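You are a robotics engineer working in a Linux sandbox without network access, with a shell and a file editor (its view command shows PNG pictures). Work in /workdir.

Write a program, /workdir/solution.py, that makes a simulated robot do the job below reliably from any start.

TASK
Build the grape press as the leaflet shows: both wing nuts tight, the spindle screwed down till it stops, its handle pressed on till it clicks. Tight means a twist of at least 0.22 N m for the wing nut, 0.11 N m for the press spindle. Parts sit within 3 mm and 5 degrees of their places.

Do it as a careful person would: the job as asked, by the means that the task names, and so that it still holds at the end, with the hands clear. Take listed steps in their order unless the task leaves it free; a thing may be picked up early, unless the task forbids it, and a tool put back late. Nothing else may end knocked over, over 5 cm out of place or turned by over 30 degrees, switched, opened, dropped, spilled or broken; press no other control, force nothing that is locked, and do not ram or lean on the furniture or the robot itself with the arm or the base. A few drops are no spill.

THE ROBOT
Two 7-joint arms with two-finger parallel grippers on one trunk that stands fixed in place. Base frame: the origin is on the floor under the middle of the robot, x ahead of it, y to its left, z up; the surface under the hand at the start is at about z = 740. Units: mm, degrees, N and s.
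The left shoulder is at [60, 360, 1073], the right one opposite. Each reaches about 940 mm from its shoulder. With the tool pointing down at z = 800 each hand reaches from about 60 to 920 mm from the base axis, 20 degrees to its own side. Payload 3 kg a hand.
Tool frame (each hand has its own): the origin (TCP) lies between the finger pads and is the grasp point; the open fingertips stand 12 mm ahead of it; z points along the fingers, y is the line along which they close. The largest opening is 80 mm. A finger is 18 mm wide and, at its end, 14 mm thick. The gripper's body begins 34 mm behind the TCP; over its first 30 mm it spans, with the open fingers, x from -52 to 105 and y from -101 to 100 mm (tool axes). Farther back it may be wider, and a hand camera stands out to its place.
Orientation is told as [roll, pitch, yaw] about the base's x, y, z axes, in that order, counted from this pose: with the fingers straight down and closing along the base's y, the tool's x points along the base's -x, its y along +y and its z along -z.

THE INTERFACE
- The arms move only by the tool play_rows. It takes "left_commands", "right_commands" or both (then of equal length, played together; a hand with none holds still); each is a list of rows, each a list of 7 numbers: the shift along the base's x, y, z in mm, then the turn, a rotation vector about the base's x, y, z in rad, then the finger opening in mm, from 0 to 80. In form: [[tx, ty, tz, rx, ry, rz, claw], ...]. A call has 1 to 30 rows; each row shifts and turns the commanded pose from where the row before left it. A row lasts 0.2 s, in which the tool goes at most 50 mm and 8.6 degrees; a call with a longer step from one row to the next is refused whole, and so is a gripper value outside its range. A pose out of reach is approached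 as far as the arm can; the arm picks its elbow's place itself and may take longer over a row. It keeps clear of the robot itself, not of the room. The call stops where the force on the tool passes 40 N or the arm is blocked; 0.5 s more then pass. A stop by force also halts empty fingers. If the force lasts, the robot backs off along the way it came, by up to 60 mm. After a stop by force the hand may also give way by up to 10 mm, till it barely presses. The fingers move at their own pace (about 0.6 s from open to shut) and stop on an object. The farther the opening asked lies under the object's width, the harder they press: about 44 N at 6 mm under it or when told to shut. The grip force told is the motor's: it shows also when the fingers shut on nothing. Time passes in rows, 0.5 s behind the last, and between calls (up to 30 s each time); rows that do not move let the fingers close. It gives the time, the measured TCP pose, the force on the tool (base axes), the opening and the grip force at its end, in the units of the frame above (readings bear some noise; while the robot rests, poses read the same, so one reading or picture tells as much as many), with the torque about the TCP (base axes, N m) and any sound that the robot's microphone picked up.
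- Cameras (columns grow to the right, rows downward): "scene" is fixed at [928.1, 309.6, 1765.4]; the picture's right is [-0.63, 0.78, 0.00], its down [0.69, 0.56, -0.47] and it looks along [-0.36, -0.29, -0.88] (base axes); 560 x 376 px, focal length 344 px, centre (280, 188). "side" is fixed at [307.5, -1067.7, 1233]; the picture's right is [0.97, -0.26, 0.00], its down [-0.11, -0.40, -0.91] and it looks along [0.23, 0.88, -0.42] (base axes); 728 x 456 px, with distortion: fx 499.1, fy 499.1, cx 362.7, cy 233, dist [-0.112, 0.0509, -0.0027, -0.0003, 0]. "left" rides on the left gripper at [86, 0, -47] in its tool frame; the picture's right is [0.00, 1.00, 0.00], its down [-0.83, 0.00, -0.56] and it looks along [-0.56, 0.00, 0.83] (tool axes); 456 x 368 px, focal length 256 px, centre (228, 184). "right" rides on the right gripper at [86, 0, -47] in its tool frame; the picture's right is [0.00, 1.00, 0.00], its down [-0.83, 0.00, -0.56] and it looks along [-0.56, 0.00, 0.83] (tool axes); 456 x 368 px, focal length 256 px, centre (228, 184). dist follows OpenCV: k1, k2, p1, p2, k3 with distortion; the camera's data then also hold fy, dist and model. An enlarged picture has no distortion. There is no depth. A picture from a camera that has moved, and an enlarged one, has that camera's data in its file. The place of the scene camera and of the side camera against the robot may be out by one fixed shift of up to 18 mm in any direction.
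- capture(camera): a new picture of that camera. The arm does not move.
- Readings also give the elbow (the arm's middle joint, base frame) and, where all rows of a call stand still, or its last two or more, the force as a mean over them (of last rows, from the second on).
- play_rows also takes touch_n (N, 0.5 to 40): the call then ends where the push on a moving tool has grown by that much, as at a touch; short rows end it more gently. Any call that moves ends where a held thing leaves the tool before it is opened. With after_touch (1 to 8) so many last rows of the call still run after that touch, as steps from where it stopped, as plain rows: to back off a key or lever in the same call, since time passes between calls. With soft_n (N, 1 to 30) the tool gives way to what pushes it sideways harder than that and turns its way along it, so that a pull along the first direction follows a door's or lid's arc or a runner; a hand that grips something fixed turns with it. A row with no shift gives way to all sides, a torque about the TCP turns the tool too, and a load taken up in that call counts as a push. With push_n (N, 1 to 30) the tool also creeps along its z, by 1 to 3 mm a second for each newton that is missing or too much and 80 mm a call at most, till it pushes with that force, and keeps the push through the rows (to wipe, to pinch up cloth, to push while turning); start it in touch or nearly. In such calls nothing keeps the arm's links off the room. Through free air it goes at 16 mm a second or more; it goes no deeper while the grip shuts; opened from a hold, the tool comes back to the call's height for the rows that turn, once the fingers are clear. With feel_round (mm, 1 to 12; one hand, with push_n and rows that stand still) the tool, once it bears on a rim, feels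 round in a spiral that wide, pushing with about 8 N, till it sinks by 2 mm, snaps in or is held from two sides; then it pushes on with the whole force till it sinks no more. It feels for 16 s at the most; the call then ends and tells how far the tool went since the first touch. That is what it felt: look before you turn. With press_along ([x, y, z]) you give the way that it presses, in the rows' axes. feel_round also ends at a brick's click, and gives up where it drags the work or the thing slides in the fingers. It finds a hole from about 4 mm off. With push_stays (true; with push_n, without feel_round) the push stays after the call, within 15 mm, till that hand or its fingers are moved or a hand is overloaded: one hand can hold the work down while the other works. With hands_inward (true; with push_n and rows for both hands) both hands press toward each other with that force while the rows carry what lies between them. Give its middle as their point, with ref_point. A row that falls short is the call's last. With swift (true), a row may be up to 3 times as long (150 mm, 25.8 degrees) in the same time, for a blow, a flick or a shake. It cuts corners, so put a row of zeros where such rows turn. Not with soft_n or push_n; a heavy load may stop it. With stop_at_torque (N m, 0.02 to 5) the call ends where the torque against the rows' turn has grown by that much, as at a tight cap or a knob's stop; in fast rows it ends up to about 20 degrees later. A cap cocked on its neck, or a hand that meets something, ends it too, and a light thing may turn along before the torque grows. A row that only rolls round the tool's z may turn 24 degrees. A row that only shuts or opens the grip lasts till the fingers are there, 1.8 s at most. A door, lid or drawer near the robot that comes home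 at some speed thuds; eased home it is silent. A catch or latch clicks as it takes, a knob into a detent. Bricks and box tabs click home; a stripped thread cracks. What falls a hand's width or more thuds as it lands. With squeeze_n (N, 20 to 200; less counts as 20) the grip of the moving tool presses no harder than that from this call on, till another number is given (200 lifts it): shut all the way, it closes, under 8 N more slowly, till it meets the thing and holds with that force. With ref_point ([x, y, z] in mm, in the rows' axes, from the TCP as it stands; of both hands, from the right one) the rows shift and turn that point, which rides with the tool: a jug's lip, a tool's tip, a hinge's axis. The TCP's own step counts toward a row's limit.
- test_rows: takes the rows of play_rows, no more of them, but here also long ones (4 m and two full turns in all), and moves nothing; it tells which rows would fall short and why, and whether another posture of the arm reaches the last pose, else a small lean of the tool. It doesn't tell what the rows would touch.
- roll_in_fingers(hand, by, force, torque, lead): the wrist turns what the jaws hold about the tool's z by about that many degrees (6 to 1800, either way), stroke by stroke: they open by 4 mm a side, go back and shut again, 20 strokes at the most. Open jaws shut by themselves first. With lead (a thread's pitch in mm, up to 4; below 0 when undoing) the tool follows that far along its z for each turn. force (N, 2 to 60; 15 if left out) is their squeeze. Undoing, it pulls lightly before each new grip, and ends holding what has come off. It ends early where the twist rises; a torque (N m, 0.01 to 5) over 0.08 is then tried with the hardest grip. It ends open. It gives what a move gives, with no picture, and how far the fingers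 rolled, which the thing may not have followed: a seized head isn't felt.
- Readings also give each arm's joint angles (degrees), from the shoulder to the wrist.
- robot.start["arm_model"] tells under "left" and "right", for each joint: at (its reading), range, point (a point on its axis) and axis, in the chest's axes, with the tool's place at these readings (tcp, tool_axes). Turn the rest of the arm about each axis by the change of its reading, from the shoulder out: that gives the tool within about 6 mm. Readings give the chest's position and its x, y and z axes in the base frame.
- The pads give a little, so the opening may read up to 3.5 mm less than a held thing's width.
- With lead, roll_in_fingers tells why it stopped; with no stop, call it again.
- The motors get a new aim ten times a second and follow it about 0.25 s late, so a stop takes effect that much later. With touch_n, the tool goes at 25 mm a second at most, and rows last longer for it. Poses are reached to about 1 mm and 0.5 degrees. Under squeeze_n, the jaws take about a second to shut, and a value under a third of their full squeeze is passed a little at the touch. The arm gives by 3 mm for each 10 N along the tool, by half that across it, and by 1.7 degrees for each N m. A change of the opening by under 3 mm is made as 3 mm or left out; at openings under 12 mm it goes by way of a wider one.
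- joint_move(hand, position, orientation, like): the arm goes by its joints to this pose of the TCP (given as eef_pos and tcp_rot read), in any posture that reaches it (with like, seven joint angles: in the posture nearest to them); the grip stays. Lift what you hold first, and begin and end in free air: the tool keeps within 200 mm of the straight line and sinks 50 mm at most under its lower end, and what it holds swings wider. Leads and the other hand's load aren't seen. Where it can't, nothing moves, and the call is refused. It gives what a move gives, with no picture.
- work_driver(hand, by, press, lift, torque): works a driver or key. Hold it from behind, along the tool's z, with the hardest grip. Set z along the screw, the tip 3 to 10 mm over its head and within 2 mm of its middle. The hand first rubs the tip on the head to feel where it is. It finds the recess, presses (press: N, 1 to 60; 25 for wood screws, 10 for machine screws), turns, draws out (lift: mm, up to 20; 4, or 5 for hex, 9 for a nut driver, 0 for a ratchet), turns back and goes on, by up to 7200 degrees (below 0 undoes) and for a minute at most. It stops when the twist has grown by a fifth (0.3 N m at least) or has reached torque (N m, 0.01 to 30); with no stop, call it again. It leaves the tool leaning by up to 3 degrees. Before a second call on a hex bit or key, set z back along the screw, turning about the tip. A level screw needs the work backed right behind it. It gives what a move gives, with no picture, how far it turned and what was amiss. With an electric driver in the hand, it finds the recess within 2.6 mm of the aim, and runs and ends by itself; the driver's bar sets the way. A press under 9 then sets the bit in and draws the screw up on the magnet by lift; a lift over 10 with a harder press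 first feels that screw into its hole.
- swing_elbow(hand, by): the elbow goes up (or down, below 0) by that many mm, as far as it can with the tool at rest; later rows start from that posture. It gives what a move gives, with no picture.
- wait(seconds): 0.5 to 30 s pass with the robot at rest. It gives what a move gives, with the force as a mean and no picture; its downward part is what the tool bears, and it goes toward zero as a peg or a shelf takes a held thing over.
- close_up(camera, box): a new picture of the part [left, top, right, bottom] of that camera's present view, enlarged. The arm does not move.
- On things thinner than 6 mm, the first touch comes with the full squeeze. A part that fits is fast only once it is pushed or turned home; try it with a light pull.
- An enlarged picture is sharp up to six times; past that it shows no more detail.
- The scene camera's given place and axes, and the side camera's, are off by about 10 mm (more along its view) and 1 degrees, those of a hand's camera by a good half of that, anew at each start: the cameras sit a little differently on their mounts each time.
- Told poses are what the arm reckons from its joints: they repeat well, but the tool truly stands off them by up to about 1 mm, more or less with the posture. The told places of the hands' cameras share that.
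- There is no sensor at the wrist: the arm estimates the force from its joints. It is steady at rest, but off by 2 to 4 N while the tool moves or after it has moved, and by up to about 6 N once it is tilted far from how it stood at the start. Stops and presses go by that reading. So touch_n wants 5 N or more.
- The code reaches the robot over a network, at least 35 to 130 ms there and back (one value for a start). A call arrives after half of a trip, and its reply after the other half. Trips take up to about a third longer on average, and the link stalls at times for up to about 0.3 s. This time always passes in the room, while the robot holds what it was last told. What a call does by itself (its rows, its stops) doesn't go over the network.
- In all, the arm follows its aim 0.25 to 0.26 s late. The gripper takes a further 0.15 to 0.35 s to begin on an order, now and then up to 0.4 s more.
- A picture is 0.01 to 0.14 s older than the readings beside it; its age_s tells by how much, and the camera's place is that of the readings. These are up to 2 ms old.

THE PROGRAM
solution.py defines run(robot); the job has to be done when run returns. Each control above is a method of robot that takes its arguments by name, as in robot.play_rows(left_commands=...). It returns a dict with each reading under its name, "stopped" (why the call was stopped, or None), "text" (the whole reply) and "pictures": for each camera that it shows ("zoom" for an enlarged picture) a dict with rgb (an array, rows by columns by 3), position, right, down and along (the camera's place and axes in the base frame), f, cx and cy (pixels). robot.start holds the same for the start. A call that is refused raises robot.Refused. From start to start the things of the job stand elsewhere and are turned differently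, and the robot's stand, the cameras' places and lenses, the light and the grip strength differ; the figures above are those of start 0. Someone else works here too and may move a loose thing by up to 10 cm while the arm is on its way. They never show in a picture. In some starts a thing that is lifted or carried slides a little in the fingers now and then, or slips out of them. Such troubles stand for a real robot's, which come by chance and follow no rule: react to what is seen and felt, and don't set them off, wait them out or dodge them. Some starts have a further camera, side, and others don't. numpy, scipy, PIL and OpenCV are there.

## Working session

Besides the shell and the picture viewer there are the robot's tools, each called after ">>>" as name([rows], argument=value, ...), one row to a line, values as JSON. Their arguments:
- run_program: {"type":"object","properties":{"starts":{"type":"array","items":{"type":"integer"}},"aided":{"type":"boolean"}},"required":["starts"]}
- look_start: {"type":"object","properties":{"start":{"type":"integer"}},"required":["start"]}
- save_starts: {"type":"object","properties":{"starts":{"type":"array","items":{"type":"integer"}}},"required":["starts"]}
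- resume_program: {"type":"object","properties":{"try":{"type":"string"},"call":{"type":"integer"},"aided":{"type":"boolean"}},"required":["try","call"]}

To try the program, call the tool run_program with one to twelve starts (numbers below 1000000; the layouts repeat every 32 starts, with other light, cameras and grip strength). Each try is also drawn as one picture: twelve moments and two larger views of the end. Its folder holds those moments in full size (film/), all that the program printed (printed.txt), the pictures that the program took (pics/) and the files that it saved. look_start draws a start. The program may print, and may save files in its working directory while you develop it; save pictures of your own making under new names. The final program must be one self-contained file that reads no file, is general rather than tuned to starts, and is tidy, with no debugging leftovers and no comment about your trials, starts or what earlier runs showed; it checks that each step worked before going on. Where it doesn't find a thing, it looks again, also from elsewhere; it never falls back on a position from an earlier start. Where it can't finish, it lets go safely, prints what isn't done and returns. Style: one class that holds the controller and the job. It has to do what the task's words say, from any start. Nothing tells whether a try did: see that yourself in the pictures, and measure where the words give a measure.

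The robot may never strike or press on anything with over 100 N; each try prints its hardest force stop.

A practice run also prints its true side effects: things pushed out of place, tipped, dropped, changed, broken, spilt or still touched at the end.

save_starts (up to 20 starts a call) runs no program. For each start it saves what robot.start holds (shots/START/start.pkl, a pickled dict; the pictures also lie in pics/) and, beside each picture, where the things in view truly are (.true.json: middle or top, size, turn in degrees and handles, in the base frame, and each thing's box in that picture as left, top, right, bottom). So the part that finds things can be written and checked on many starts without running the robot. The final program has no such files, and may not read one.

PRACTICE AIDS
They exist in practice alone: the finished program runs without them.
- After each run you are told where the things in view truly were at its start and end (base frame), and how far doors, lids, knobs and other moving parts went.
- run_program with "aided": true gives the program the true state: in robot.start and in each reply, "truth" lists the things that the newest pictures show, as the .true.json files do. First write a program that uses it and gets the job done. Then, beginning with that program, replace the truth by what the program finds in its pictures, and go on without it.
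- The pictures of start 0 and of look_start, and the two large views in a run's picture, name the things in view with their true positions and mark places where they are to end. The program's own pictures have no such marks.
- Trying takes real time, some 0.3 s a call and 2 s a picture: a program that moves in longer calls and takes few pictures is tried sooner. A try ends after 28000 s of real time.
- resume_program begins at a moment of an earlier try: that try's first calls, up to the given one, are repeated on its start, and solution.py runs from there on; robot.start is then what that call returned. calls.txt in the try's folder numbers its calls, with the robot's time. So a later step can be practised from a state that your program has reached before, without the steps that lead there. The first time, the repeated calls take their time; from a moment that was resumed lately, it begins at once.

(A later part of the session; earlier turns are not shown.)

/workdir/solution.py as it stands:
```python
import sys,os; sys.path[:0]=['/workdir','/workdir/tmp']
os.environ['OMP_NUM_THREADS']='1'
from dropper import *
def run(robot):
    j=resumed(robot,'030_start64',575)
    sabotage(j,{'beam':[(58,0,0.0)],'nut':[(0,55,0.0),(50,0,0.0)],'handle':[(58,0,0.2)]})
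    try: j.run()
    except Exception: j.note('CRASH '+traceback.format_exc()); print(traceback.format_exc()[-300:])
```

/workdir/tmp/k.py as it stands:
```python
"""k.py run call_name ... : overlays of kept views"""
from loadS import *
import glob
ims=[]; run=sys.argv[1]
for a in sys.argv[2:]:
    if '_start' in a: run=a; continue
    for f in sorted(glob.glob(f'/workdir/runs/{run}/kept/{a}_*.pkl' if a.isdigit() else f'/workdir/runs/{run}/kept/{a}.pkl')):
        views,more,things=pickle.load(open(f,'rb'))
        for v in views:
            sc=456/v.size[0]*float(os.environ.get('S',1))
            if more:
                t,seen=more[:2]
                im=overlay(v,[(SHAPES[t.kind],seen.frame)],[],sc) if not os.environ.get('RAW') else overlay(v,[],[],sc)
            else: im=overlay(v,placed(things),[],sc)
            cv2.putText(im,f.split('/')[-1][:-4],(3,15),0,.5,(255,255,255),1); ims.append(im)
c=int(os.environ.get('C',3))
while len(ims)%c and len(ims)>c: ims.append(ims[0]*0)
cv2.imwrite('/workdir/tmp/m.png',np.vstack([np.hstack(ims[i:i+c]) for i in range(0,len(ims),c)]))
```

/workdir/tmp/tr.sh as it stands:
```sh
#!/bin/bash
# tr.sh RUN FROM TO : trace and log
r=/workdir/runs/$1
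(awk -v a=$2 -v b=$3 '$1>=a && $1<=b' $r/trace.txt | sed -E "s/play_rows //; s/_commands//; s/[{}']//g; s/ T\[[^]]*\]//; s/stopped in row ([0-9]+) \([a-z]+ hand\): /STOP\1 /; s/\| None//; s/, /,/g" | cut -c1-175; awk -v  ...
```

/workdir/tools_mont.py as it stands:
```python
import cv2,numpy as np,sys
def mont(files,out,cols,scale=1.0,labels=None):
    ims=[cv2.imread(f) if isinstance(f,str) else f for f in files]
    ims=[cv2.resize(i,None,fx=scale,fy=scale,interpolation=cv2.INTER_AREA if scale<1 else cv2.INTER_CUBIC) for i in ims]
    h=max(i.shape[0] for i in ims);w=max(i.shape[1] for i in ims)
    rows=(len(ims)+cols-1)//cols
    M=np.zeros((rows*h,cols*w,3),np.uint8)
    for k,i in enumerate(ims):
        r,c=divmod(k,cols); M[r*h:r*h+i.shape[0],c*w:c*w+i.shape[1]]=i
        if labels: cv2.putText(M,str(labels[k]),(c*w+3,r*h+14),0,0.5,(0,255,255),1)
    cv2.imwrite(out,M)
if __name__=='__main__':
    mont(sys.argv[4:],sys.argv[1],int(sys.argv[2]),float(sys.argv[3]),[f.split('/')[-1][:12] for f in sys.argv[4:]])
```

>>> resume_program(try="030_start64", call=575)

```text
start 64: the program ran to its end; ended at 2776 s after 1503 calls; force stops 2, the hardest at 49 N; side effects: none; picture: runs/032_start64/film.png
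truly, at the start (base frame, mm): oak stave middle [728.0, 267.0, 787.0], turned -107.0 degrees; oak stave middle [571.0, 333.0, 787.0], turned 1.0 degrees; oak stave middle [480.0, 23.0, 787.0], turned 68.0 degrees; oak stave middle [494.0, 317.0, 787.0], turned 36.0 degrees; oak stave middle [449.0, 110.0, 787.0], turned 80.0 degrees; oak stave middle [773.0, 99.0, 787.0], turned -43.0 degrees; oak stave middle [422.0, 19.0, 787.0], turned -101.0 degrees; oak stave middle [698.0, 87.0, 787.0], turned 23.0 degrees; wooden ram middle [747.0, 177.0, 781.0], turned -173.0 degrees; iron hoop middle [824.0, -228.0, 748.0], turned 42.0 degrees; spacer sleeve middle [779.0, -16.0, 758.0], turned -32.0 degrees; spacer sleeve middle [656.0, -245.0, 758.0], turned -83.0 degrees; oak crossbeam middle [448.0, -314.0, 752.0], turned -82.0 degrees; wing nut middle [476.0, -146.0, 750.0], turned -31.0 degrees; wing nut middle [602.0, -250.0, 750.0], turned 140.0 degrees; press spindle middle [492.0, -366.0, 760.0], turned -56.0 degrees
truly, at the end (base frame, mm): oak stave middle [684.0, -119.0, 829.0], turned 67.0 degrees; oak stave middle [618.0, -146.0, 829.0], turned 157.0 degrees; oak stave middle [591.0, -81.0, 829.0], turned 68.0 degrees; oak stave middle [656.0, -54.0, 829.0], turned 157.0 degrees; oak stave middle [683.0, -81.0, 829.0], turned 113.0 degrees; oak stave middle [618.0, -54.0, 829.0], turned 22.0 degrees; oak stave middle [656.0, -146.0, 829.0], turned -157.0 degrees; oak stave middle [591.0, -119.0, 830.0], turned -68.0 degrees; wooden ram middle [637.0, -100.0, 845.0], turned 111.0 degrees; iron hoop middle [638.0, -100.0, 869.0], turned -90.0 degrees; spacer sleeve middle [638.0, -198.0, 873.0], turned 172.0 degrees; spacer sleeve middle [638.0, -2.0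, 873.0], turned -158.0 degrees; oak crossbeam middle [638.0, -99.0, 903.0], turned -90.0 degrees; wing nut middle [637.0, -2.0, 919.0], turned 165.0 degrees; wing nut middle [637.0, -198.0, 919.0], turned -27.0 degrees; press spindle middle [638.0, -99.0, 930.0], turned -45.0 degrees
The press is built.
```

```bash
cd /workdir; grep -E "DROP|TROUBLE|found|plan|MOUNTED|gone|CRASH" runs/032_start64/log.txt | cut -c1-150 | head -60
```

```text
575 792 plan beam (448.2 -313.2 740.0 y-81.8 t0.0) left lean 0 slide [0. 0. 0.] w34 /0 to (637.7 -99.4 890.5 y-90.1 t0.0) cost 5
591 826 TROUBLE the arm fell short @move_part>glide
610 861 MOUNTED beam
610 861 plan nut (476.6 -145.2 740.0 y-31.7 t0.0) left lean 7 slide [0. 0. 0.] w38 /8 to (637.8 -1.4 916.5 y-0.1 t0.0) cost 5
624 883 DROP nut from (484.2 -133.9 815.3 y-121.6 t54.9)
627 887 TROUBLE dropped for practice @move_part>move_part
673 933 found nut (478.8 -150.1 748.9 y-111.8 t97.1) 0.56 
673 933 plan nut (602.2 -249.6 740.0 y-39.4 t0.0) right lean 30 slide [0. 0. 0.] w18 /30 to (551.7 -345.4 740.0 y0.0 t0.0) cost 22
694 970 plan nut (552.0 -345.1 740.0 y-0.4 t0.0) right lean 0 slide [0. 0. 0.] w38 /0 to (637.6 -197.4 916.5 y-0.1 t0.0) cost 1
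705 989 DROP nut from (564.2 -345.4 844.3 y179.7 t50.0)
708 993 TROUBLE dropped for practice @move_part>move_part
755 1035 found nut (539.0 -342.0 740.0 y176.2 t0.0) 0.68 
755 1035 plan nut (539.0 -342.0 740.0 y176.2 t0.0) right lean 0 slide [0. 0. 0.] w38 /0 to (637.6 -197.4 916.5 y-0.1 t0.0) cost 2
797 1100 MOUNTED nut
867 1231 plan nut (478.8 -150.1 748.9 y-111.8 t97.1) right lean 30 slide [0. 0. 0.] w38 /51 to (554.3 -348.0 749.2 y-178.1 t20.7) cost 29
882 1254 plan nut (478.9 -150.6 748.9 y-112.1 t97.1) right lean 52 slide [0. 0. 0.] w38 /29 to (555.3 -344.4 749.2 y-118.1 t20.7) cost 27
948 1329 found nut (556.8 -344.1 740.0 y59.4 t0.0) 0.66 
948 1329 plan nut (556.8 -344.1 740.0 y59.4 t0.0) right lean 0 slide [0. 0. 0.] w38 /0 to (637.8 -1.4 916.5 y-0.1 t0.0) cost 1
979 1371 MOUNTED nut
1048 1507 plan spindle (771.7 -273.8 746.6 y-82.5 t83.4) right lean 31 slide [0. 0. 0.] w27 /52 to (637.7 -99.4 903.0 y29.9 t0.0) cost 10
1060 1524 plan spindle (771.6 -273.8 746.6 y-82.5 t83.4) right lean 31 slide [0. 0. 0.] w27 /53 to (637.7 -99.4 903.0 y29.9 t0.0) cost 10
1087 1557 MOUNTED spindle
1124 1636 plan handle (651.9 -607.4 739.1 y164.6 t0.2) right lean 0 slide [0. 0. 0.] w24 /0 to (637.7 -99.4 962.2 y-90.1 t0.0) cost 9
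1139 1658 plan handle (651.9 -607.5 740.0 y164.6 t0.0) right lean 0 slide [0. 0. 0.] w24 /0 to (637.7 -99.4 962.2 y-90.1 t0.0) cost 6
1149 1674 DROP handle from (647.0 -518.3 858.8 y74.7 t58.0)
1152 1677 TROUBLE dropped for practice @move_part>move_part
1196 1714 found handle (637.3 -546.8 760.0 y172.9 t180.0) 0.65 
1196 1714 plan handle (637.3 -546.8 760.0 y172.9 t180.0) right lean 38 slide [0. 0. 0.] w8 /60 to (576.7 -355.3 793.5 y90.0 t82.5) cost 26
1211 1737 plan handle (637.3 -547.2 760.0 y172.9 t180.0) right lean 38 slide [0. 0. 0.] w8 /60 to (576.7 -355.3 793.5 y90.0 t82.5) cost 26
1275 1806 found handle (536.7 -381.6 760.0 y84.1 t180.0) 0.68 
1275 1806 plan handle (536.7 -381.6 760.0 y84.1 t180.0) right lean 45 slide [0. 0. 0.] w8 /60 to (646.9 -353.8 791.1 y60.0 t75.0) cost 30
1290 1828 plan handle (536.6 -381.8 760.0 y84.2 t180.0) right lean 45 slide [0. 0. 0.] w8 /60 to (646.9 -353.8 791.1 y60.0 t75.0) cost 30
1346 1893 found handle (650.7 -323.4 751.9 y145.9 t90.0) 0.71 
1346 1893 plan handle (650.7 -323.4 751.9 y145.9 t90.0) right lean 15 slide [0. 0. 0.] w8 /37 to (546.9 -366.6 761.3 y58.1 t37.8) cost 20
1361 1917 plan handle (650.5 -323.5 751.9 y145.9 t90.0) right lean 15 slide [0. 0. 0.] w8 /37 to (546.9 -366.6 761.3 y58.1 t37.8) cost 20
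1417 1980 found handle (575.9 -382.8 760.0 y-21.7 t180.0) 0.71 
1417 1980 plan handle (575.9 -382.8 760.0 y-21.7 t180.0) right lean 53 slide [0. 0. 0.] w8 /60 to (526.7 -479.7 787.8 y90.0 t67.5) cost 29
1429 1998 plan handle (575.9 -383.1 760.0 y-21.7 t180.0) right lean 53 slide [0. 0. 0.] w8 /60 to (526.7 -479.7 787.8 y90.0 t67.5) cost 29
1492 2073 found handle (529.1 -494.7 751.9 y-172.9 t90.0) 0.70 
1492 2073 plan handle (529.1 -494.7 751.9 y-172.9 t90.0) right lean 15 slide [0. 0. 0.] w8 /37 to (546.9 -366.6 761.3 y58.1 t37.8) cost 23
1507 2096 plan handle (529.1 -495.0 751.9 y-172.9 t90.0) right lean 15 slide [0. 0. 0.] w8 /37 to (546.9 -366.6 761.3 y58.1 t37.8) cost 23
1568 2162 found handle (550.9 -364.4 751.9 y-28.8 t90.0) 0.72 
1568 2162 plan handle (550.9 -364.4 751.9 y-28.8 t90.0) right lean 15 slide [0. 0. 0.] w8 /37 to (531.5 -466.6 761.3 y121.9 t37.8) cost 23
1580 2182 plan handle (550.9 -364.6 751.9 y-28.7 t90.0) right lean 15 slide [0. 0. 0.] w8 /37 to (531.5 -466.6 761.3 y121.9 t37.8) cost 23
1639 2246 found handle (524.7 -466.9 751.9 y-136.0 t90.0) 0.69 
1639 2246 plan handle (524.7 -466.9 751.9 y-136.0 t90.0) right lean 15 slide [0. 0. 0.] w8 /37 to (572.8 -340.7 761.3 y-148.1 t37.8) cost 25
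1657 2272 plan handle (524.8 -467.2 751.9 y-136.0 t90.0) right lean 15 slide [0. 0. 0.] w8 /37 to (572.8 -340.7 761.3 y-148.1 t37.8) cost 25
1725 2347 found handle (576.4 -349.2 751.9 y-59.7 t90.0) 0.72 
1725 2347 plan handle (576.4 -349.2 751.9 y-59.7 t90.0) right lean 15 slide [0. 0. 0.] w8 /37 to (531.5 -441.6 761.3 y121.9 t37.8) cost 23
1740 2370 plan handle (576.3 -349.7 751.9 y-59.7 t90.0) right lean 15 slide [0. 0. 0.] w8 /37 to (531.5 -441.6 761.3 y121.9 t37.8) cost 23
1807 2444 found handle (523.4 -442.9 751.9 y-154.2 t90.0) 0.70 
1807 2444 plan handle (523.4 -442.9 751.9 y-154.2 t90.0) right lean 15 slide [0. 0. 0.] w8 /37 to (575.7 -351.5 761.3 y178.1 t37.8) cost 23
1825 2470 plan handle (523.4 -443.2 751.9 y-154.3 t90.0) right lean 15 slide [0. 0. 0.] w8 /37 to (575.7 -351.5 761.3 y178.1 t37.8) cost 23
1884 2539 found handle (572.6 -349.5 751.9 y82.0 t90.0) 0.72 
1884 2539 plan handle (572.6 -349.5 751.9 y82.0 t90.0) right lean 15 slide [0. 0. 0.] w8 /37 to (672.8 -350.2 761.3 y-31.9 t37.8) cost 31
1896 2560 plan handle (572.5 -350.0 751.9 y82.0 t90.0) right lean 15 slide [0. 0. 0.] w8 /37 to (672.8 -350.2 761.3 y-31.9 t37.8) cost 31
1954 2622 found handle (690.2 -319.8 760.0 y-36.7 t180.0) 0.76 
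1954 2622 plan handle (690.2 -319.8 760.0 y-36.7 t180.0) right lean 45 slide [0. 0. 0.] w8 /60 to (576.7 -355.1 791.1 y90.0 t75.0) cost 26
1966 2640 plan handle (689.9 -320.0 760.0 y-36.7 t180.0) right lean 45 slide [0. 0. 0.] w8 /60 to (576.7 -355.1 791.1 y90.0 t75.0) cost 26
2034 2714 found handle (508.3 -328.0 740.0 y-73.4 t0.0) 0.73 
```

```bash
cd /workdir; grep -i "STOP\|stopped" runs/032_start64/trace.txt | grep -v "grown\|torque\|touch" | cut -c1-260 | head; tmp/tr.sh 032_start64 1507 1536 | cut -c1-200; tmp/tr.sh 032_start64 585 600 | cut -c1-200; cd tmp; ls ../runs/032_start64/kept | sort -n | grep -A6 "^1507" | tr '\n' ' '
```

```text
788 1092.3 play_rows {'right_commands': 3, 'push_n': 14, 'feel_round': 3, 'press_along': [0, 0, -1]} | [637.1, -199.4, 932.6] [0.1, -0.1, 90.2] F[-0.9, -0.8, 0.1] T[0.19, -0.31, 0.14] gap 37.0 J[-18, 22, 36, 115, -17, 48, -63] | stopped in row 3 (right hand): 
1231 1768.1 play_rows {'right_commands': 1} | [576.6, -357.0, 821.7] [1.3, -60.3, 88.4] F[-0.9, 2.6, 1.5] T[-0.15, -0.1, -0.12] gap 17.0 J[-51, 40, 36, 121, 42, 56, -140] | stopped in row 1 (right hand): the force on the tool passed its limit at 49 N (the read
1311 1864.7 play_rows {'right_commands': 1} | [645.9, -356.9, 817.9] [0.4, -60.4, 59.5] F[-2.8, 4.3, 2.5] T[-0.53, 0.07, -0.32] gap 17.0 J[-42, 38, 33, 121, 79, 39, -148] | stopped in row 1 (right hand): the force on the tool passed its limit at 40 N (the read
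1507.5   >> 1507 2096 inspect handle 0.73 (529.1 -494.7 751.9 y-172.9 t90.0) -> (529.1 -495.0 751.9 y-172.9 t90.0) 3 
1507.5   >> 1507 2096 plan handle (529.1 -495.0 751.9 y-172.9 t90.0) right lean 15 slide [0. 0. 0.] w8 /37 to (546.9 -366.6 761.3 y58.1 t37.8) cost 23
1508 2101.9 right: 12 | [520.9,-523.6,820.3] [-14.8,-1.6,99.3] F[-2.7,2.1,0.5] gap 24.0 J[-58,22,32,146,-13,5,-115] 
1509 2103.1 right: 3 | [520.3,-524.1,869.8] [-14.8,-1.6,99.2] F[-2.3,1.6,0.2] gap 24.0 J[-72,14,49,148,-4,12,-121] 
1510 2104.6 swing_elbow hand: right,by: 400 | [520.6,-523.8,870.7] [-14.8,-1.7,99.3] F[-2.3,0.4,0.6] gap 24.0 J[-46,10,26,147,20,13,-138] 
1511 2106.3 right: 6 | [520.3,-523.5,820.1] [-14.8,-1.6,99.3] F[-1.7,2.6,2.2] gap 24.0 J[-44,19,24,146,17,5,-137] 
1513.5   >> 1513 2106 confirm handle 0.62 d[-0.3 -0.0 -0.0|-0.0 0.0 -0.2] far 0.62 d[-0.3 -0.0 -0.0|0.0 0.0 -0.2]
1514 2110.5 right: 10,touch_n: 8 | [520.3,-523.7,759.0] [-14.7,-1.6,99.3] F[-2.6,2.2,1.7] gap 24.0 J[-41,30,20,143,14,-3,-137] | STOP10 the force on the tool changed by as muc
1515 2111.7 right: 1 | [520.3,-523.6,758.9] [-14.7,-1.6,99.3] F[-2.6,2.4,0.8] gap 6.5 J[-41,30,20,143,14,-3,-137] 
1516 2114.0 right: 7,touch_n: 16 | [520.3,-523.8,788.4] [-14.7,-1.6,99.3] F[-0.6,1.6,0.0] gap 6.5 J[-43,25,22,145,14,1,-136] 
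1517 2115.8 right: 6 | [520.5,-523.7,820.8] [-14.7,-1.6,99.3] F[-1.4,1.6,-0.8] gap 6.5 J[-45,19,24,146,14,5,-136] 
1519.5   >> 1519 2116 hold handle 0.70 len 139 d[-0.2 -0.2 -0.0|-0.0 -0.2 0.0] gap 6.5
1520 2120.8 right: 20 | [564.7,-345.8,833.4] [37.0,-0.3,-126.5] F[-3.0,1.7,-0.7] gap 6.5 J[48,26,-47,136,-101,7,-126] 
1521 2123.9 right: 9,touch_n: 8 | [565.2,-345.5,784.5] [37.0,-0.2,-126.6] F[-1.5,0.8,1.8] gap 6.5 J[40,33,-38,130,-114,8,-109] 
1522 2124.9 right: 2 | [565.1,-345.6,784.5] [37.0,-0.3,-126.6] F[-1.6,0.9,1.9] gap 6.5 J[40,33,-38,130,-114,8,-110] 
1524.5   >> 1524 2125 hold handle 0.68 len 139 d[0.4 -0.5 0.4|-0.0 -0.1 0.1] gap 6.5
1525 2126.0 right: 1 | [565.0,-346.3,784.2] [37.0,-0.3,-126.6] F[-1.3,1.7,1.0] gap 6.5 J[40,33,-38,130,-114,8,-109] 
1526 2127.4 right: 4,touch_n: 7 | [565.2,-346.6,776.6] [37.0,-0.3,-126.6] F[-1.8,0.9,0.3] gap 6.5 J[39,34,-37,130,-116,8,-107] 
1527 2128.6 right: 1 | [565.0,-346.5,776.4] [37.0,-0.3,-126.1] F[-1.7,1.2,1.2] gap 16.5 J[39,34,-36,129,-117,8,-107] 
1528 2131.1 right: 8,touch_n: 16 | [547.9,-334.3,804.9] [37.0,-0.2,-126.1] F[-1.9,0.2,0.0] gap 16.5 J[45,28,-41,135,-110,9,-114] 
1529 2132.7 right: 5 | [548.0,-334.0,833.2] [37.0,-0.3,-126.1] F[-1.2,1.3,0.5] gap 16.5 J[50,23,-47,138,-102,9,-124] 
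1530 2136.7 right: 16 | [605.3,-369.5,1042.2] [-0.2,15.2,149.9] F[-2.0,2.1,0.6] gap 79.7 J[42,-6,-41,132,-17,40,-137] 
1531 2137.5 right: 1 | [605.3,-369.5,1042.2] [-0.2,15.2,149.9] F[-1.9,2.0,0.5] gap 79.7 J[42,-6,-41,132,-17,40,-138] 
1532 2138.4 swing_elbow hand: right,by: 400 | [605.3,-369.5,1042.2] [-0.2,15.2,149.9] F[-1.8,1.9,0.5] gap 79.7 J[42,-6,-41,132,-17,40,-138] 
1533 2139.8 right: 4 | [605.3,-369.5,1042.2] [-0.2,15.2,149.9] F[-1.9,1.9,0.5] gap 79.7 J[42,-6,-41,132,-17,40,-138] 
585.5   >> 585 815 confirm beam 0.46 d[-0.2 0.3 0.0|-0.0 -0.0 0.1] far 0.46 d[-0.2 0.3 0.0|-0.0 -0.0 0.1]
586 818.7 left: 10,touch_n: 8 | [447.9,-313.3,754.5] [0.0,0.2,-81.7] F[-0.3,0.2,0.7] gap 49.7 J[47,72,24,53,-27,59,-12] 
587 820.4 left: 1 | [447.9,-313.3,754.3] [-0.1,0.2,-81.7] F[0.0,-0.1,0.7] gap 34.0 J[47,72,24,53,-27,59,-12] 
588 822.7 left: 7,touch_n: 16 | [448.5,-313.0,783.8] [-0.1,0.2,-81.7] F[-0.4,-0.1,-3.0] gap 34.0 J[47,68,24,56,-26,60,-12] 
589 824.4 left: 5 | [448.0,-313.2,813.9] [0.0,0.2,-81.7] F[1.3,-2.1,-2.6] gap 34.0 J[46,65,25,58,-26,62,-12] 
590.5   >> 590 824 hold beam 0.72 len 214 d[0.3 0.4 0.1|-0.1 -0.2 0.2] gap 34.0
591 826.0 left: 10 | [446.8,-310.7,838.4] [-17.1,2.1,-82.2] F[2.0,-0.9,-2.0] gap 34.0 J[49,80,30,25,-16,86,-22] 
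591.5   >> 591 826 TROUBLE the arm fell short @move_part>glide
592 826.9 left: 1,touch_n: 25 | [447.1,-310.7,838.3] [-17.0,2.1,-82.2] F[2.0,-0.6,-1.8] gap 34.0 J[49,80,30,25,-16,86,-22] 
593 833.6 left: 30 | [565.1,487.4,1021.4] [-6.1,-1.4,-30.1] F[2.2,-0.7,-2.4] gap 34.0 J[-25,0,9,125,6,58,-49] 
594 837.6 left: 17 | [250.0,679.9,1130.7] [0.1,0.3,0.1] F[0.4,0.9,-2.4] gap 34.0 J[-50,-34,-8,142,-5,72,-55] 
595 844.5 left: 30 | [683.9,79.0,974.0] [-0.2,0.2,-76.8] F[1.4,1.7,-1.5] gap 34.0 J[2,32,27,92,-16,61,-43] 
596 846.3 left: 6 | [637.0,-99.7,946.8] [-0.1,0.5,-89.7] F[2.1,1.1,-2.4] gap 34.0 J[19,45,28,75,-22,66,-41] 
597 847.5 left: 3 | [636.9,-99.1,996.8] [-0.2,0.6,-89.7] F[0.5,0.3,-3.2] gap 34.0 J[19,42,29,72,-20,71,-42] 
598 848.6 swing_elbow hand: left,by: 400 | [637.0,-99.3,997.3] [0.0,0.5,-89.7] F[0.8,0.0,-2.3] gap 34.0 J[25,41,20,72,-14,70,-44] 
599 849.8 left: 3 | [636.9,-99.8,947.4] [0.0,0.5,-89.7] F[0.8,-1.7,-0.6] gap 34.0 J[25,43,20,75,-15,65,-44] 
600 850.6 left: 1,touch_n: 8 | [637.1,-99.7,944.8] [-0.1,0.5,-89.7] F[0.5,-1.0,-1.0] gap 34.0 J[25,43,20,75,-15,64,-44] 
1507_inspect.pkl 1513_confirm.pkl 1519_hold.pkl 1524_hold.pkl 1568_round.pkl 1580_inspect.pkl 1586_confirm.pkl 
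```

```bash
cd /workdir; awk '/^== 1231$/,/^== 1233$/' runs/032_start64/text.txt | cut -c1-420; tmp/tr.sh 032_start64 1226 1233 | cut -c1-200; cd tmp; python k.py 032_start64 $(ls ../runs/032_start64/kept | sort -n | awk -F_ '$1>1211 && $1<1232 {print $1}') 1519 1524
```

```text
== 1231
right joints allow a turn about the tool's z of: [270.0, -120.0]
stops so far: 1, the hardest at 49 N
stopped in row 1 (right hand): the force on the tool passed its limit at 49 N (the readings are from after the stop); the commanded pose is now the measured one
== 1232
right joints allow a turn about the tool's z of: [270.0, -120.0]
stops so far: 1, the hardest at 49 N
== 1233
1226 1764.4 right: 2 | [576.3,-356.8,829.4] [-0.5,-59.8,90.4] F[-0.3,2.0,1.2] gap 7.0 J[-52,38,37,122,43,56,-141] 
1228.5   >> 1228 1764 hold handle 0.52 len 277 d[0.6 -0.3 0.3|-0.0 0.5 -1.0] gap 7.0
1229 1765.5 right: 1 | [576.2,-357.0,830.0] [1.3,-60.3,88.3] F[-1.0,2.1,1.7] gap 7.0 J[-52,38,37,122,43,57,-140] 
1230 1766.9 right: 4,touch_n: 7 | [576.6,-357.4,821.6] [1.2,-60.3,88.4] F[-1.7,2.7,2.1] gap 7.0 J[-51,40,36,121,42,56,-140] 
1231 1768.1 right: 1 | [576.6,-357.0,821.7] [1.3,-60.3,88.4] F[-0.9,2.6,1.5] gap 17.0 J[-51,40,36,121,42,56,-140] | STOP1 the force on the tool passed its limit at 49 N (the r
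1232 1770.6 right: 8,touch_n: 16 | [576.8,-387.2,839.7] [1.2,-60.3,88.4] F[-0.1,1.6,0.8] gap 17.0 J[-53,38,36,120,41,60,-140] 
1233 1772.4 right: 6 | [576.8,-387.6,871.5] [1.2,-60.3,88.4] F[-1.4,2.5,0.8] gap 17.0 J[-55,33,37,121,42,63,-138] 
```

View /workdir/tmp/m.png

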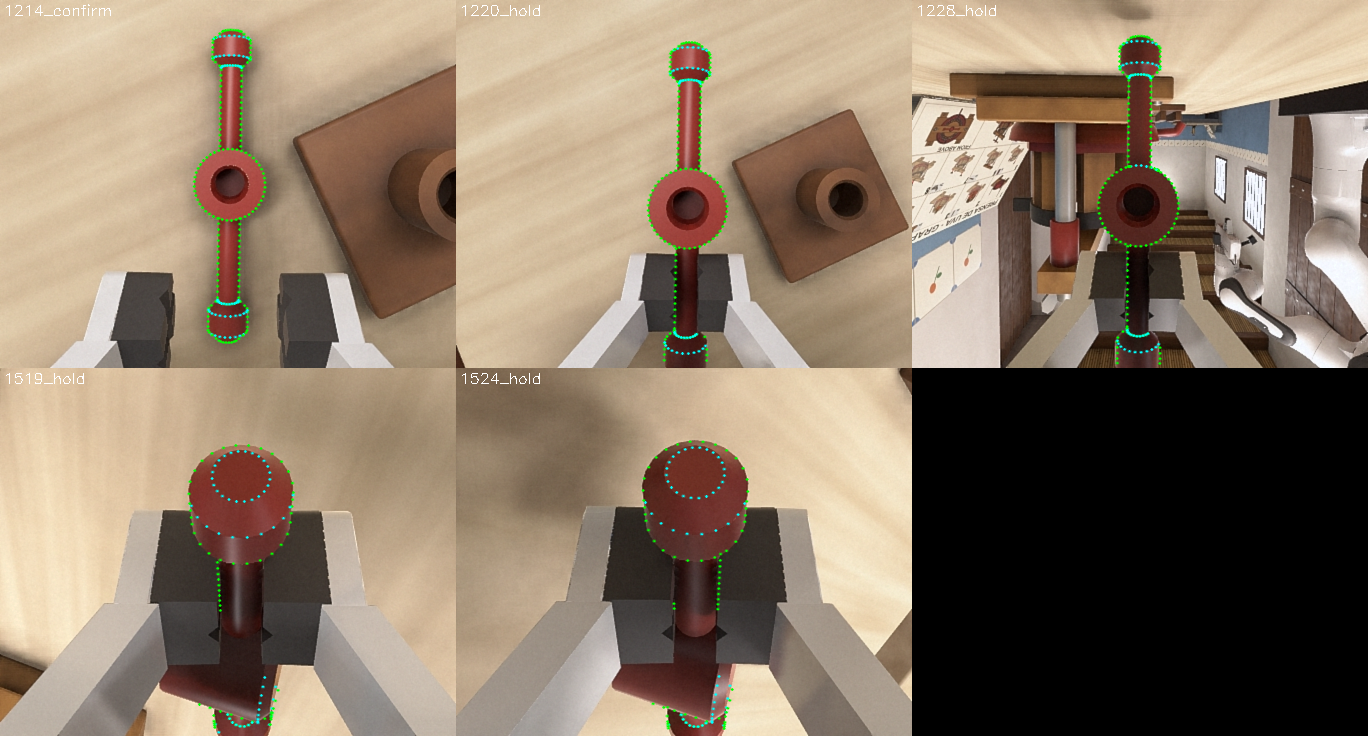

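```bash
cd /workdir; ls; wc -l src/*.py; cat tmp/final.py; cat tmp/wrap.py; cat dev.py
```

```text
__pycache__
data
dev.py
lib.py
pics
press.py
runs
shots
solution.py
src
start0
tmp
tools_mont.py
   166 src/a_geom.py
    84 src/b_shapes.py
   265 src/c_vision.py
   280 src/d_detect.py
   137 src/e_arm.py
   240 src/f_plan.py
   390 src/g_robot.py
   202 src/h_job.py
   270 src/i_handle.py
   125 src/j_run.py
    23 src/z_dev.py
  2182 total
"""final.py: writes the self-contained solution.py"""
import glob,re
s=''.join(l for f in sorted(glob.glob('/workdir/src/*.py')) if 'z_dev' not in f for l in open(f) if not l.rstrip().endswith('#D'))
open('/workdir/solution.py','w').write(s.rstrip()+'\n'); print(s.count('\n'),'lines')
import sys,os; sys.path.insert(0,'/workdir')
os.environ['OMP_NUM_THREADS']='1'
from press import *
def run(robot):
    j=PressBuilder(robot)
    try: j.run()
    except Exception: j.note('CRASH '+traceback.format_exc()); print(traceback.format_exc()[-300:])
"""development helpers: builds press.py from src/, overlays, ortho pictures"""
import glob,os,sys,pickle,importlib
import numpy as np,cv2
def build(out='/workdir/press.py'):
    s=''.join(open(f).read() for f in sorted(glob.glob('/workdir/src/*.py')))
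    if not os.path.exists(out) or open(out).read()!=s: open(out,'w').write(s)
    return s
build()
sys.path.insert(0,'/workdir')
import press as P
from tools_mont import mont
def overlay(view,things,others=(),scale=2,color=(0,255,0),img=None):
    im=cv2.resize(np.uint8(np.minimum(view.rgb[...,::-1],255)),None,fx=scale,fy=scale,interpolation=cv2.INTER_CUBIC) if img is None else img
    for body,frame in things:
        s=P.visible_edges(view,body,frame,others,3000)
        for p,r in zip(s.pixels,s.rim):
            cv2.circle(im,tuple(np.round(((p+.5)*scale-.5)*8).astype(int).tolist()),6,color if r else (255,255,0),-1,cv2.LINE_AA,3)
    return im
def ortho(view,frame,half,res=0.25,grid=10):
    """picture on the xy plane of frame; x right, y up"""
    hx,hy=np.broadcast_to(half,2)
    X,Y=np.meshgrid(np.arange(-hx,hx+res/2,res),np.arange(hy,-hy-res/2,-res))
    uv,_=P.project(view,P.carry(frame,np.dstack([X,Y,0*X])))
    im=cv2.remap(view.rgb[...,::-1],uv.astype(np.float32),None,cv2.INTER_CUBIC).copy()
    o=im.copy()
    for x in np.arange(-(hx//grid)*grid,hx+1,grid):
        c=int(round((x+hx)/res)); cv2.line(o,(c,0),(c,im.shape[0]),(255,255,0),1); cv2.putText(im,str(int(x)),(c+2,12),0,.35,(0,255,255),1)
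    for y in np.arange(-(hy//grid)*grid,hy+1,grid):
        c=int(round((hy-y)/res)); cv2.line(o,(0,c),(im.shape[1],c),(255,255,0),1); cv2.putText(im,str(int(y)),(2,c-2),0,.35,(0,255,255),1)
    return cv2.addWeighted(im,.75,o,.25,0)
def show(T):
    return '(%.1f %.1f %.1f y%.1f t%.1f)'%(*T[:3,3],P.heading(T[:3,0]) if P.tilt_of(T)<45 else P.heading(T[:3,2]),P.tilt_of(T))
```

```bash
cd /workdir; cat src/a_geom.py src/b_shapes.py
```

```text
from contextlib import suppress
from functools import cache, partial
from itertools import islice, product
from types import SimpleNamespace as Item

import cv2
import numpy as np
from scipy import ndimage
from scipy.spatial import ConvexHull, cKDTree
from scipy.spatial.transform import Rotation

# Rigid frames are 4 x 4 matrices; lengths are in mm, angles in degrees.


def shift(x, y=0.0, z=0.0):
    frame = np.eye(4)
    frame[:3, 3] = x if np.ndim(x) else (x, y, z)
    return frame


def spin(rotvec):
    frame = np.eye(4)
    frame[:3, :3] = Rotation.from_rotvec(rotvec).as_matrix()
    return frame


def turn(axis, degrees):
    return spin(np.radians(degrees) * np.eye(3)["xyz".index(axis)])


def inverse(frame):
    back = np.eye(4)
    back[:3, :3] = frame[:3, :3].T
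    back[:3, 3] = -frame[:3, :3].T @ frame[:3, 3]
    return back


def carry(frame, points):
    return np.asarray(points, float) @ frame[:3, :3].T + frame[:3, 3]


def rotvec_of(frame):
    return Rotation.from_matrix(frame[:3, :3]).as_rotvec()


def angle_between(a, b):
    return np.degrees(np.linalg.norm(rotvec_of(a @ inverse(b))))


def gap_between(a, b):
    return np.linalg.norm(a[:3, 3] - b[:3, 3])


def tilt_of(frame):
    return np.degrees(np.arccos(np.clip(frame[2, 2], -1, 1)))


def heading(vector):
    return np.degrees(np.arctan2(vector[1], vector[0]))


def unit(vectors):
    vectors = np.asarray(vectors, float)
    return vectors / np.sqrt(np.einsum("...i,...i", vectors, vectors) + 1e-18)[..., None]


def wrap(degrees, period=360.0):
    return (degrees + period / 2) % period - period / 2


def nudged(frame, change, pivot):
    """The frame shifted by change[:3] and turned by change[3:] (rad) about a point."""
    return shift(pivot + change[:3]) @ spin(change[3:]) @ shift(-pivot) @ frame


# Shapes are unions of convex solids.  They carry samples of the edges that a camera can
# see (place, direction and the normals of the two faces that meet there).


def edge_samples(start, end, normal_a, normal_b, spacing, soft=False, lift=0.0):
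    start, end = np.asarray(start, float), np.asarray(end, float)
    length = np.linalg.norm(end - start)
    count = max(1, round(length / spacing))
    rows = np.empty((count, 15))
    rows[:, 0:3] = start + ((np.arange(count) + 0.5) / count)[:, None] * (end - start)
    rows[:, 3:] = *unit(end - start), *unit(normal_a), *unit(normal_b), soft, lift, length / count
    return rows


def solid(points, paint, spacing=3.0, drawn=True):
    hull = ConvexHull(points)
    planes = hull.equations
    edges = [np.empty((0, 15))]
    for a, neighbours in enumerate(hull.neighbors if drawn else ()):
        for b in neighbours[neighbours > a]:
            cosine = planes[a, :3] @ planes[b, :3]
            if cosine < 0.9999:
                ends = hull.points[np.intersect1d(hull.simplices[a], hull.simplices[b])]
                edges.append(edge_samples(*ends, planes[a, :3], planes[b, :3], spacing, cosine > 0.95))
    return Item(corners=hull.points[hull.vertices], faces=hull.points[hull.simplices], paint=paint,
                planes=np.unique(np.round(planes, 4) + 0.0, axis=0), edges=np.vstack(edges))


def slab(*levels):
    """Corners of a stack of rectangles, each given as (half x, half y, z)."""
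    return np.array([(i * x, j * y, z) for x, y, z in levels for i in (-1, 1) for j in (-1, 1)], float)


def lathe(*levels, sides=24):
    """Corners of a stack of circles, each given as (radius, z)."""
    angles = np.arange(sides) * 2 * np.pi / sides
    return np.vstack([np.c_[r * np.cos(angles), r * np.sin(angles), np.full(sides, z)] for r, z in levels])


def outline(corners, paint, spacing=3.0, wall=None, lift=0.0):
    """The rim of a hole in a level face; with wall, a lower rim that shows where its wall does."""
    corners = np.asarray(corners, float)
    edges = []
    for start, end in zip(corners, np.roll(corners, -1, axis=0)):
        inward = unit(corners.mean(0) - (start + end) / 2)
        normal = (0, 0, 1) if wall is None else inward * wall + (0, 0, 1 - abs(wall))
        edges.append(edge_samples(start, end, normal, normal, spacing, lift=lift))
    return Item(corners=None, paint=paint, edges=np.vstack(edges))


def skin(pieces, spacing):
    """Points that cover the faces of the solids."""
    points = []
    for piece in pieces:
        for face in piece.faces:
            steps = int(np.linalg.norm(face - np.roll(face, 1, axis=0), axis=1).max() / spacing) + 2
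            i, j = np.triu_indices(steps + 1)
            points.append(np.c_[i, j - i, steps - j] @ face / steps)
    points = np.vstack(points)
    corners = np.vstack([piece.corners for piece in pieces])
    _, first = np.unique(np.round(points / spacing), axis=0, return_index=True)
    return np.vstack([points[first], corners])


def shape(*pieces, spacing=3.0):
    solids = [piece for piece in pieces if piece.corners is not None]
    corners = np.vstack([piece.corners for piece in solids])
    middle = (corners.min(0) + corners.max(0)) / 2
    return Item(solids=solids, corners=corners, middle=middle, skin=skin(solids, spacing),
                radius=np.linalg.norm(corners - middle, axis=1).max(),
                edges=np.vstack([piece.edges for piece in pieces]),
                paint=np.concatenate([np.full(len(piece.edges), piece.paint) for piece in pieces]),
                planes=np.vstack([piece.planes for piece in solids]),
                starts=np.cumsum([0] + [len(piece.planes) for piece in solids])[:-1])


def hidden_by(body, points, eye):
    """Which points (in the shape's frame) the shape hides from the eye."""
    normals, offsets = body.planes[:, :3], body.planes[:, 3]
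    outside = points @ normals.T + offsets + 0.25
    rate = (eye - points) @ normals.T
    crossing = -outside / np.where(np.abs(rate) < 1e-6, 1e-6, rate)
    enters = np.maximum.reduceat(np.where(rate < -1e-6, crossing, 0.0), body.starts, axis=1)
    leaves = np.minimum.reduceat(np.where(rate < -1e-6, 1.0, crossing), body.starts, axis=1)
    return (np.maximum(enters, 0) < np.minimum(leaves, 1)).any(axis=1)


def depth_in(body, points):
    """How deep points (in the shape's frame) lie inside the shape; below zero outside it."""
    outside = points @ body.planes[:, :3].T + body.planes[:, 3]
    return -np.maximum.reduceat(outside, body.starts, axis=1).min(axis=1)


# The things of the job.  Each has its origin in the middle of its foot and z up.

PAPER, OAK, RED, IRON, BROWN, STEEL, BENCH, ANY = range(8)
BENCH_Z = 740.0
ROD_Y, ROD_STEP, ROD_TOP = 98.0, 114.5, 183.0
PLATEAU_Z, SOCKET_RADIUS, SOCKET_FLOOR = 63.7, 50.0, 42.0
RACK_FLOOR = 12.0


def base_shape():
    pieces = [solid(slab((59.7, 119.8, 16.5), (59.7, 119.8, 34.5)), OAK, 5),
              solid(lathe((72, 34.5), (81, 44), (81, 53)), RED, drawn=False),
              solid(lathe((67.8, 44), (67.8, PLATEAU_Z), sides=8), RED, drawn=False),
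              solid(slab((4, 5, 27), (4, 5, 40)) + (-108, 0, 0), RED, drawn=False),
              solid(slab((16, 5, 37), (16, 5, 47)) + (-94, 0, 0), RED, drawn=False),
              outline(lathe((81, 53.3), sides=64), RED, 5), outline(lathe((76.9, 53.3), sides=64), RED, 5),
              outline(lathe((67.8, PLATEAU_Z), sides=8), RED)]
    for side in (-1, 1):
        rod = (0, side * ROD_Y, 0)
        pieces += [solid(slab((84.7, 19.7, 0), (84.7, 19.7, 16.5)) + (0, side * 90, 0), OAK, 5),
                   solid(lathe((8, 34.5), (8, ROD_STEP)) + rod, ANY),
                   solid(lathe((4, ROD_STEP), (4, ROD_TOP - 1.4), (2.8, ROD_TOP)) + rod, ANY, 2)]
    mouth = slab((8.3, 16.3, PLATEAU_Z))[[0, 1, 3, 2]] + (SOCKET_RADIUS, 0, 0)
    return shape(*pieces, *[outline(carry(turn("z", 22.5 + 45 * k), mouth), RED) for k in range(8)], spacing=4)


def hoop_shape():
    segment = lathe((55.8, 0), (55.8, 16), (60, 0), (60, 16), sides=30).reshape(4, 30, 3)[:, :2].reshape(-1, 3)
    pieces = [solid(carry(turn("z", 12 * k), segment), IRON, drawn=False) for k in range(30)]
    for radius, outward in ((59.9, 1), (55.8, -1)):
        for z, up in ((0.2, -1), (15.8, 1)):
            ring = lathe((radius, z), sides=96)
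            edges = [edge_samples(a, b, (0, 0, up), outward * (a + b) * (1, 1, 0), 4)
                     for a, b in zip(ring, np.roll(ring, -1, axis=0))]
            pieces.append(Item(corners=None, paint=IRON, edges=np.vstack(edges)))
    return shape(*pieces, *[solid(slab((4, 11.8, 0.5), (4, 11.8, 15.2)) + (0, side * 70, 0), IRON, 2) for side in (-1, 1)])


def nut_shape():
    wing = [(7, 1.5), (13.7, 4.5), (19.1, 11.2), (19.1, 17.9), (15.1, 21.1), (10.8, 19), (6.5, 11)]
    return shape(solid(lathe((9, 0), (7.5, 12)), STEEL, 1.5), outline(lathe((4.3, 12)), STEEL),
                 *[solid([(side * x, y, z) for x, z in wing for y in (-2, 2)], STEEL, 1.5) for side in (-1, 1)], spacing=2)


def handle_shape():
    pieces = [solid(lathe((12, 0), (12, 18), (10, 20)), RED, 2)]
    for side in (-1, 1):
        arm = shift(0, 0, 11.7) @ turn("y", 90 * side)
        pieces += [solid(carry(arm, lathe((3.8, 10), (3.8, 42))), RED, 2),
                   solid(carry(arm, lathe((3.8, 42), (7, 45), (7, 52), (3.8, 55))), RED, 2)]
    return shape(*pieces)


def leaflet_shape():
    sheet = carry(turn("y", 29), slab((0.6, 210, 0), (0.6, 210, 300)))
    behind = [(x, y, z) for x, z in ((2, 0), (190, 0), (147, 261)) for y in (-209, 209)]
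    return shape(solid(sheet, PAPER, 10), solid(behind, PAPER, drawn=False), spacing=8)


SHAPES = {
    "base": base_shape(),
    "leaflet": leaflet_shape(),
    "rack": shape(solid(slab((98, 63, 0), (98, 63, RACK_FLOOR)), BROWN, 5),
                  *[solid(slab((99, 5, RACK_FLOOR), (99, 5, 27.5)) + (0, y, 0), BROWN, 5) for y in (-53, -27, 27, 53)], spacing=4),
    "stand": shape(solid(slab((34.8, 34.8, 0), (34.8, 34.8, 12.2)), BROWN), solid(lathe((14, 12.2), (14, 39.5)), BROWN, 2),
                   outline(lathe((8.9, 39.5)), BROWN), outline(lathe((7.5, 38)), BROWN, wall=0.5, lift=1.5)),
    "stave": shape(solid(slab((13.6, 5.6, 0), (15, 7, 1.4), (15, 7, 79)), OAK, 2),
                   solid(slab((15, 3, 79), (15, 3, 90), (12, 1.4, 95)), OAK, 2)),
    "ram": shape(solid(lathe((39, 0), (41, 2), (41, 12), sides=40), OAK), solid(lathe((16, 12), (11, 22)), OAK),
                 solid(lathe((11, 22), (11, 74)), OAK), solid(lathe((12, 74), (12, 82)), STEEL)),
    "hoop": hoop_shape(),
    "sleeve": shape(solid(lathe((10.5, 0), (11.5, 1), (11.5, 35), (10.5, 36)), RED, 2), outline(lathe((5.8, 36)), RED),
                    outline(lathe((4.6, 34.8)), RED, wall=0.5, lift=1.2)),
    "beam": shape(solid(slab((116, 17, 0), (116, 17, 18)), OAK), solid(lathe((13.2, 18), (13.2, 24)), ANY),
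                  outline(lathe((8.8, 24)), ANY), *[outline(lathe((4.7, 18)) + (x, 0, 0), ANY) for x in (-ROD_Y, ROD_Y)]),
    "nut": nut_shape(),
    "spindle": shape(solid(lathe((6.7, 0), (6.7, 58)), STEEL, 2), solid(lathe((13.5, 58), (13.5, 74)), STEEL, 2),
                     solid(lathe((5, 74), (5, 86)), STEEL, 2)),
    "handle": handle_shape(),
}
COUNTS = {"stave": 8, "sleeve": 2, "nut": 2}
FIXTURES = ("base", "leaflet", "rack", "stand")
```

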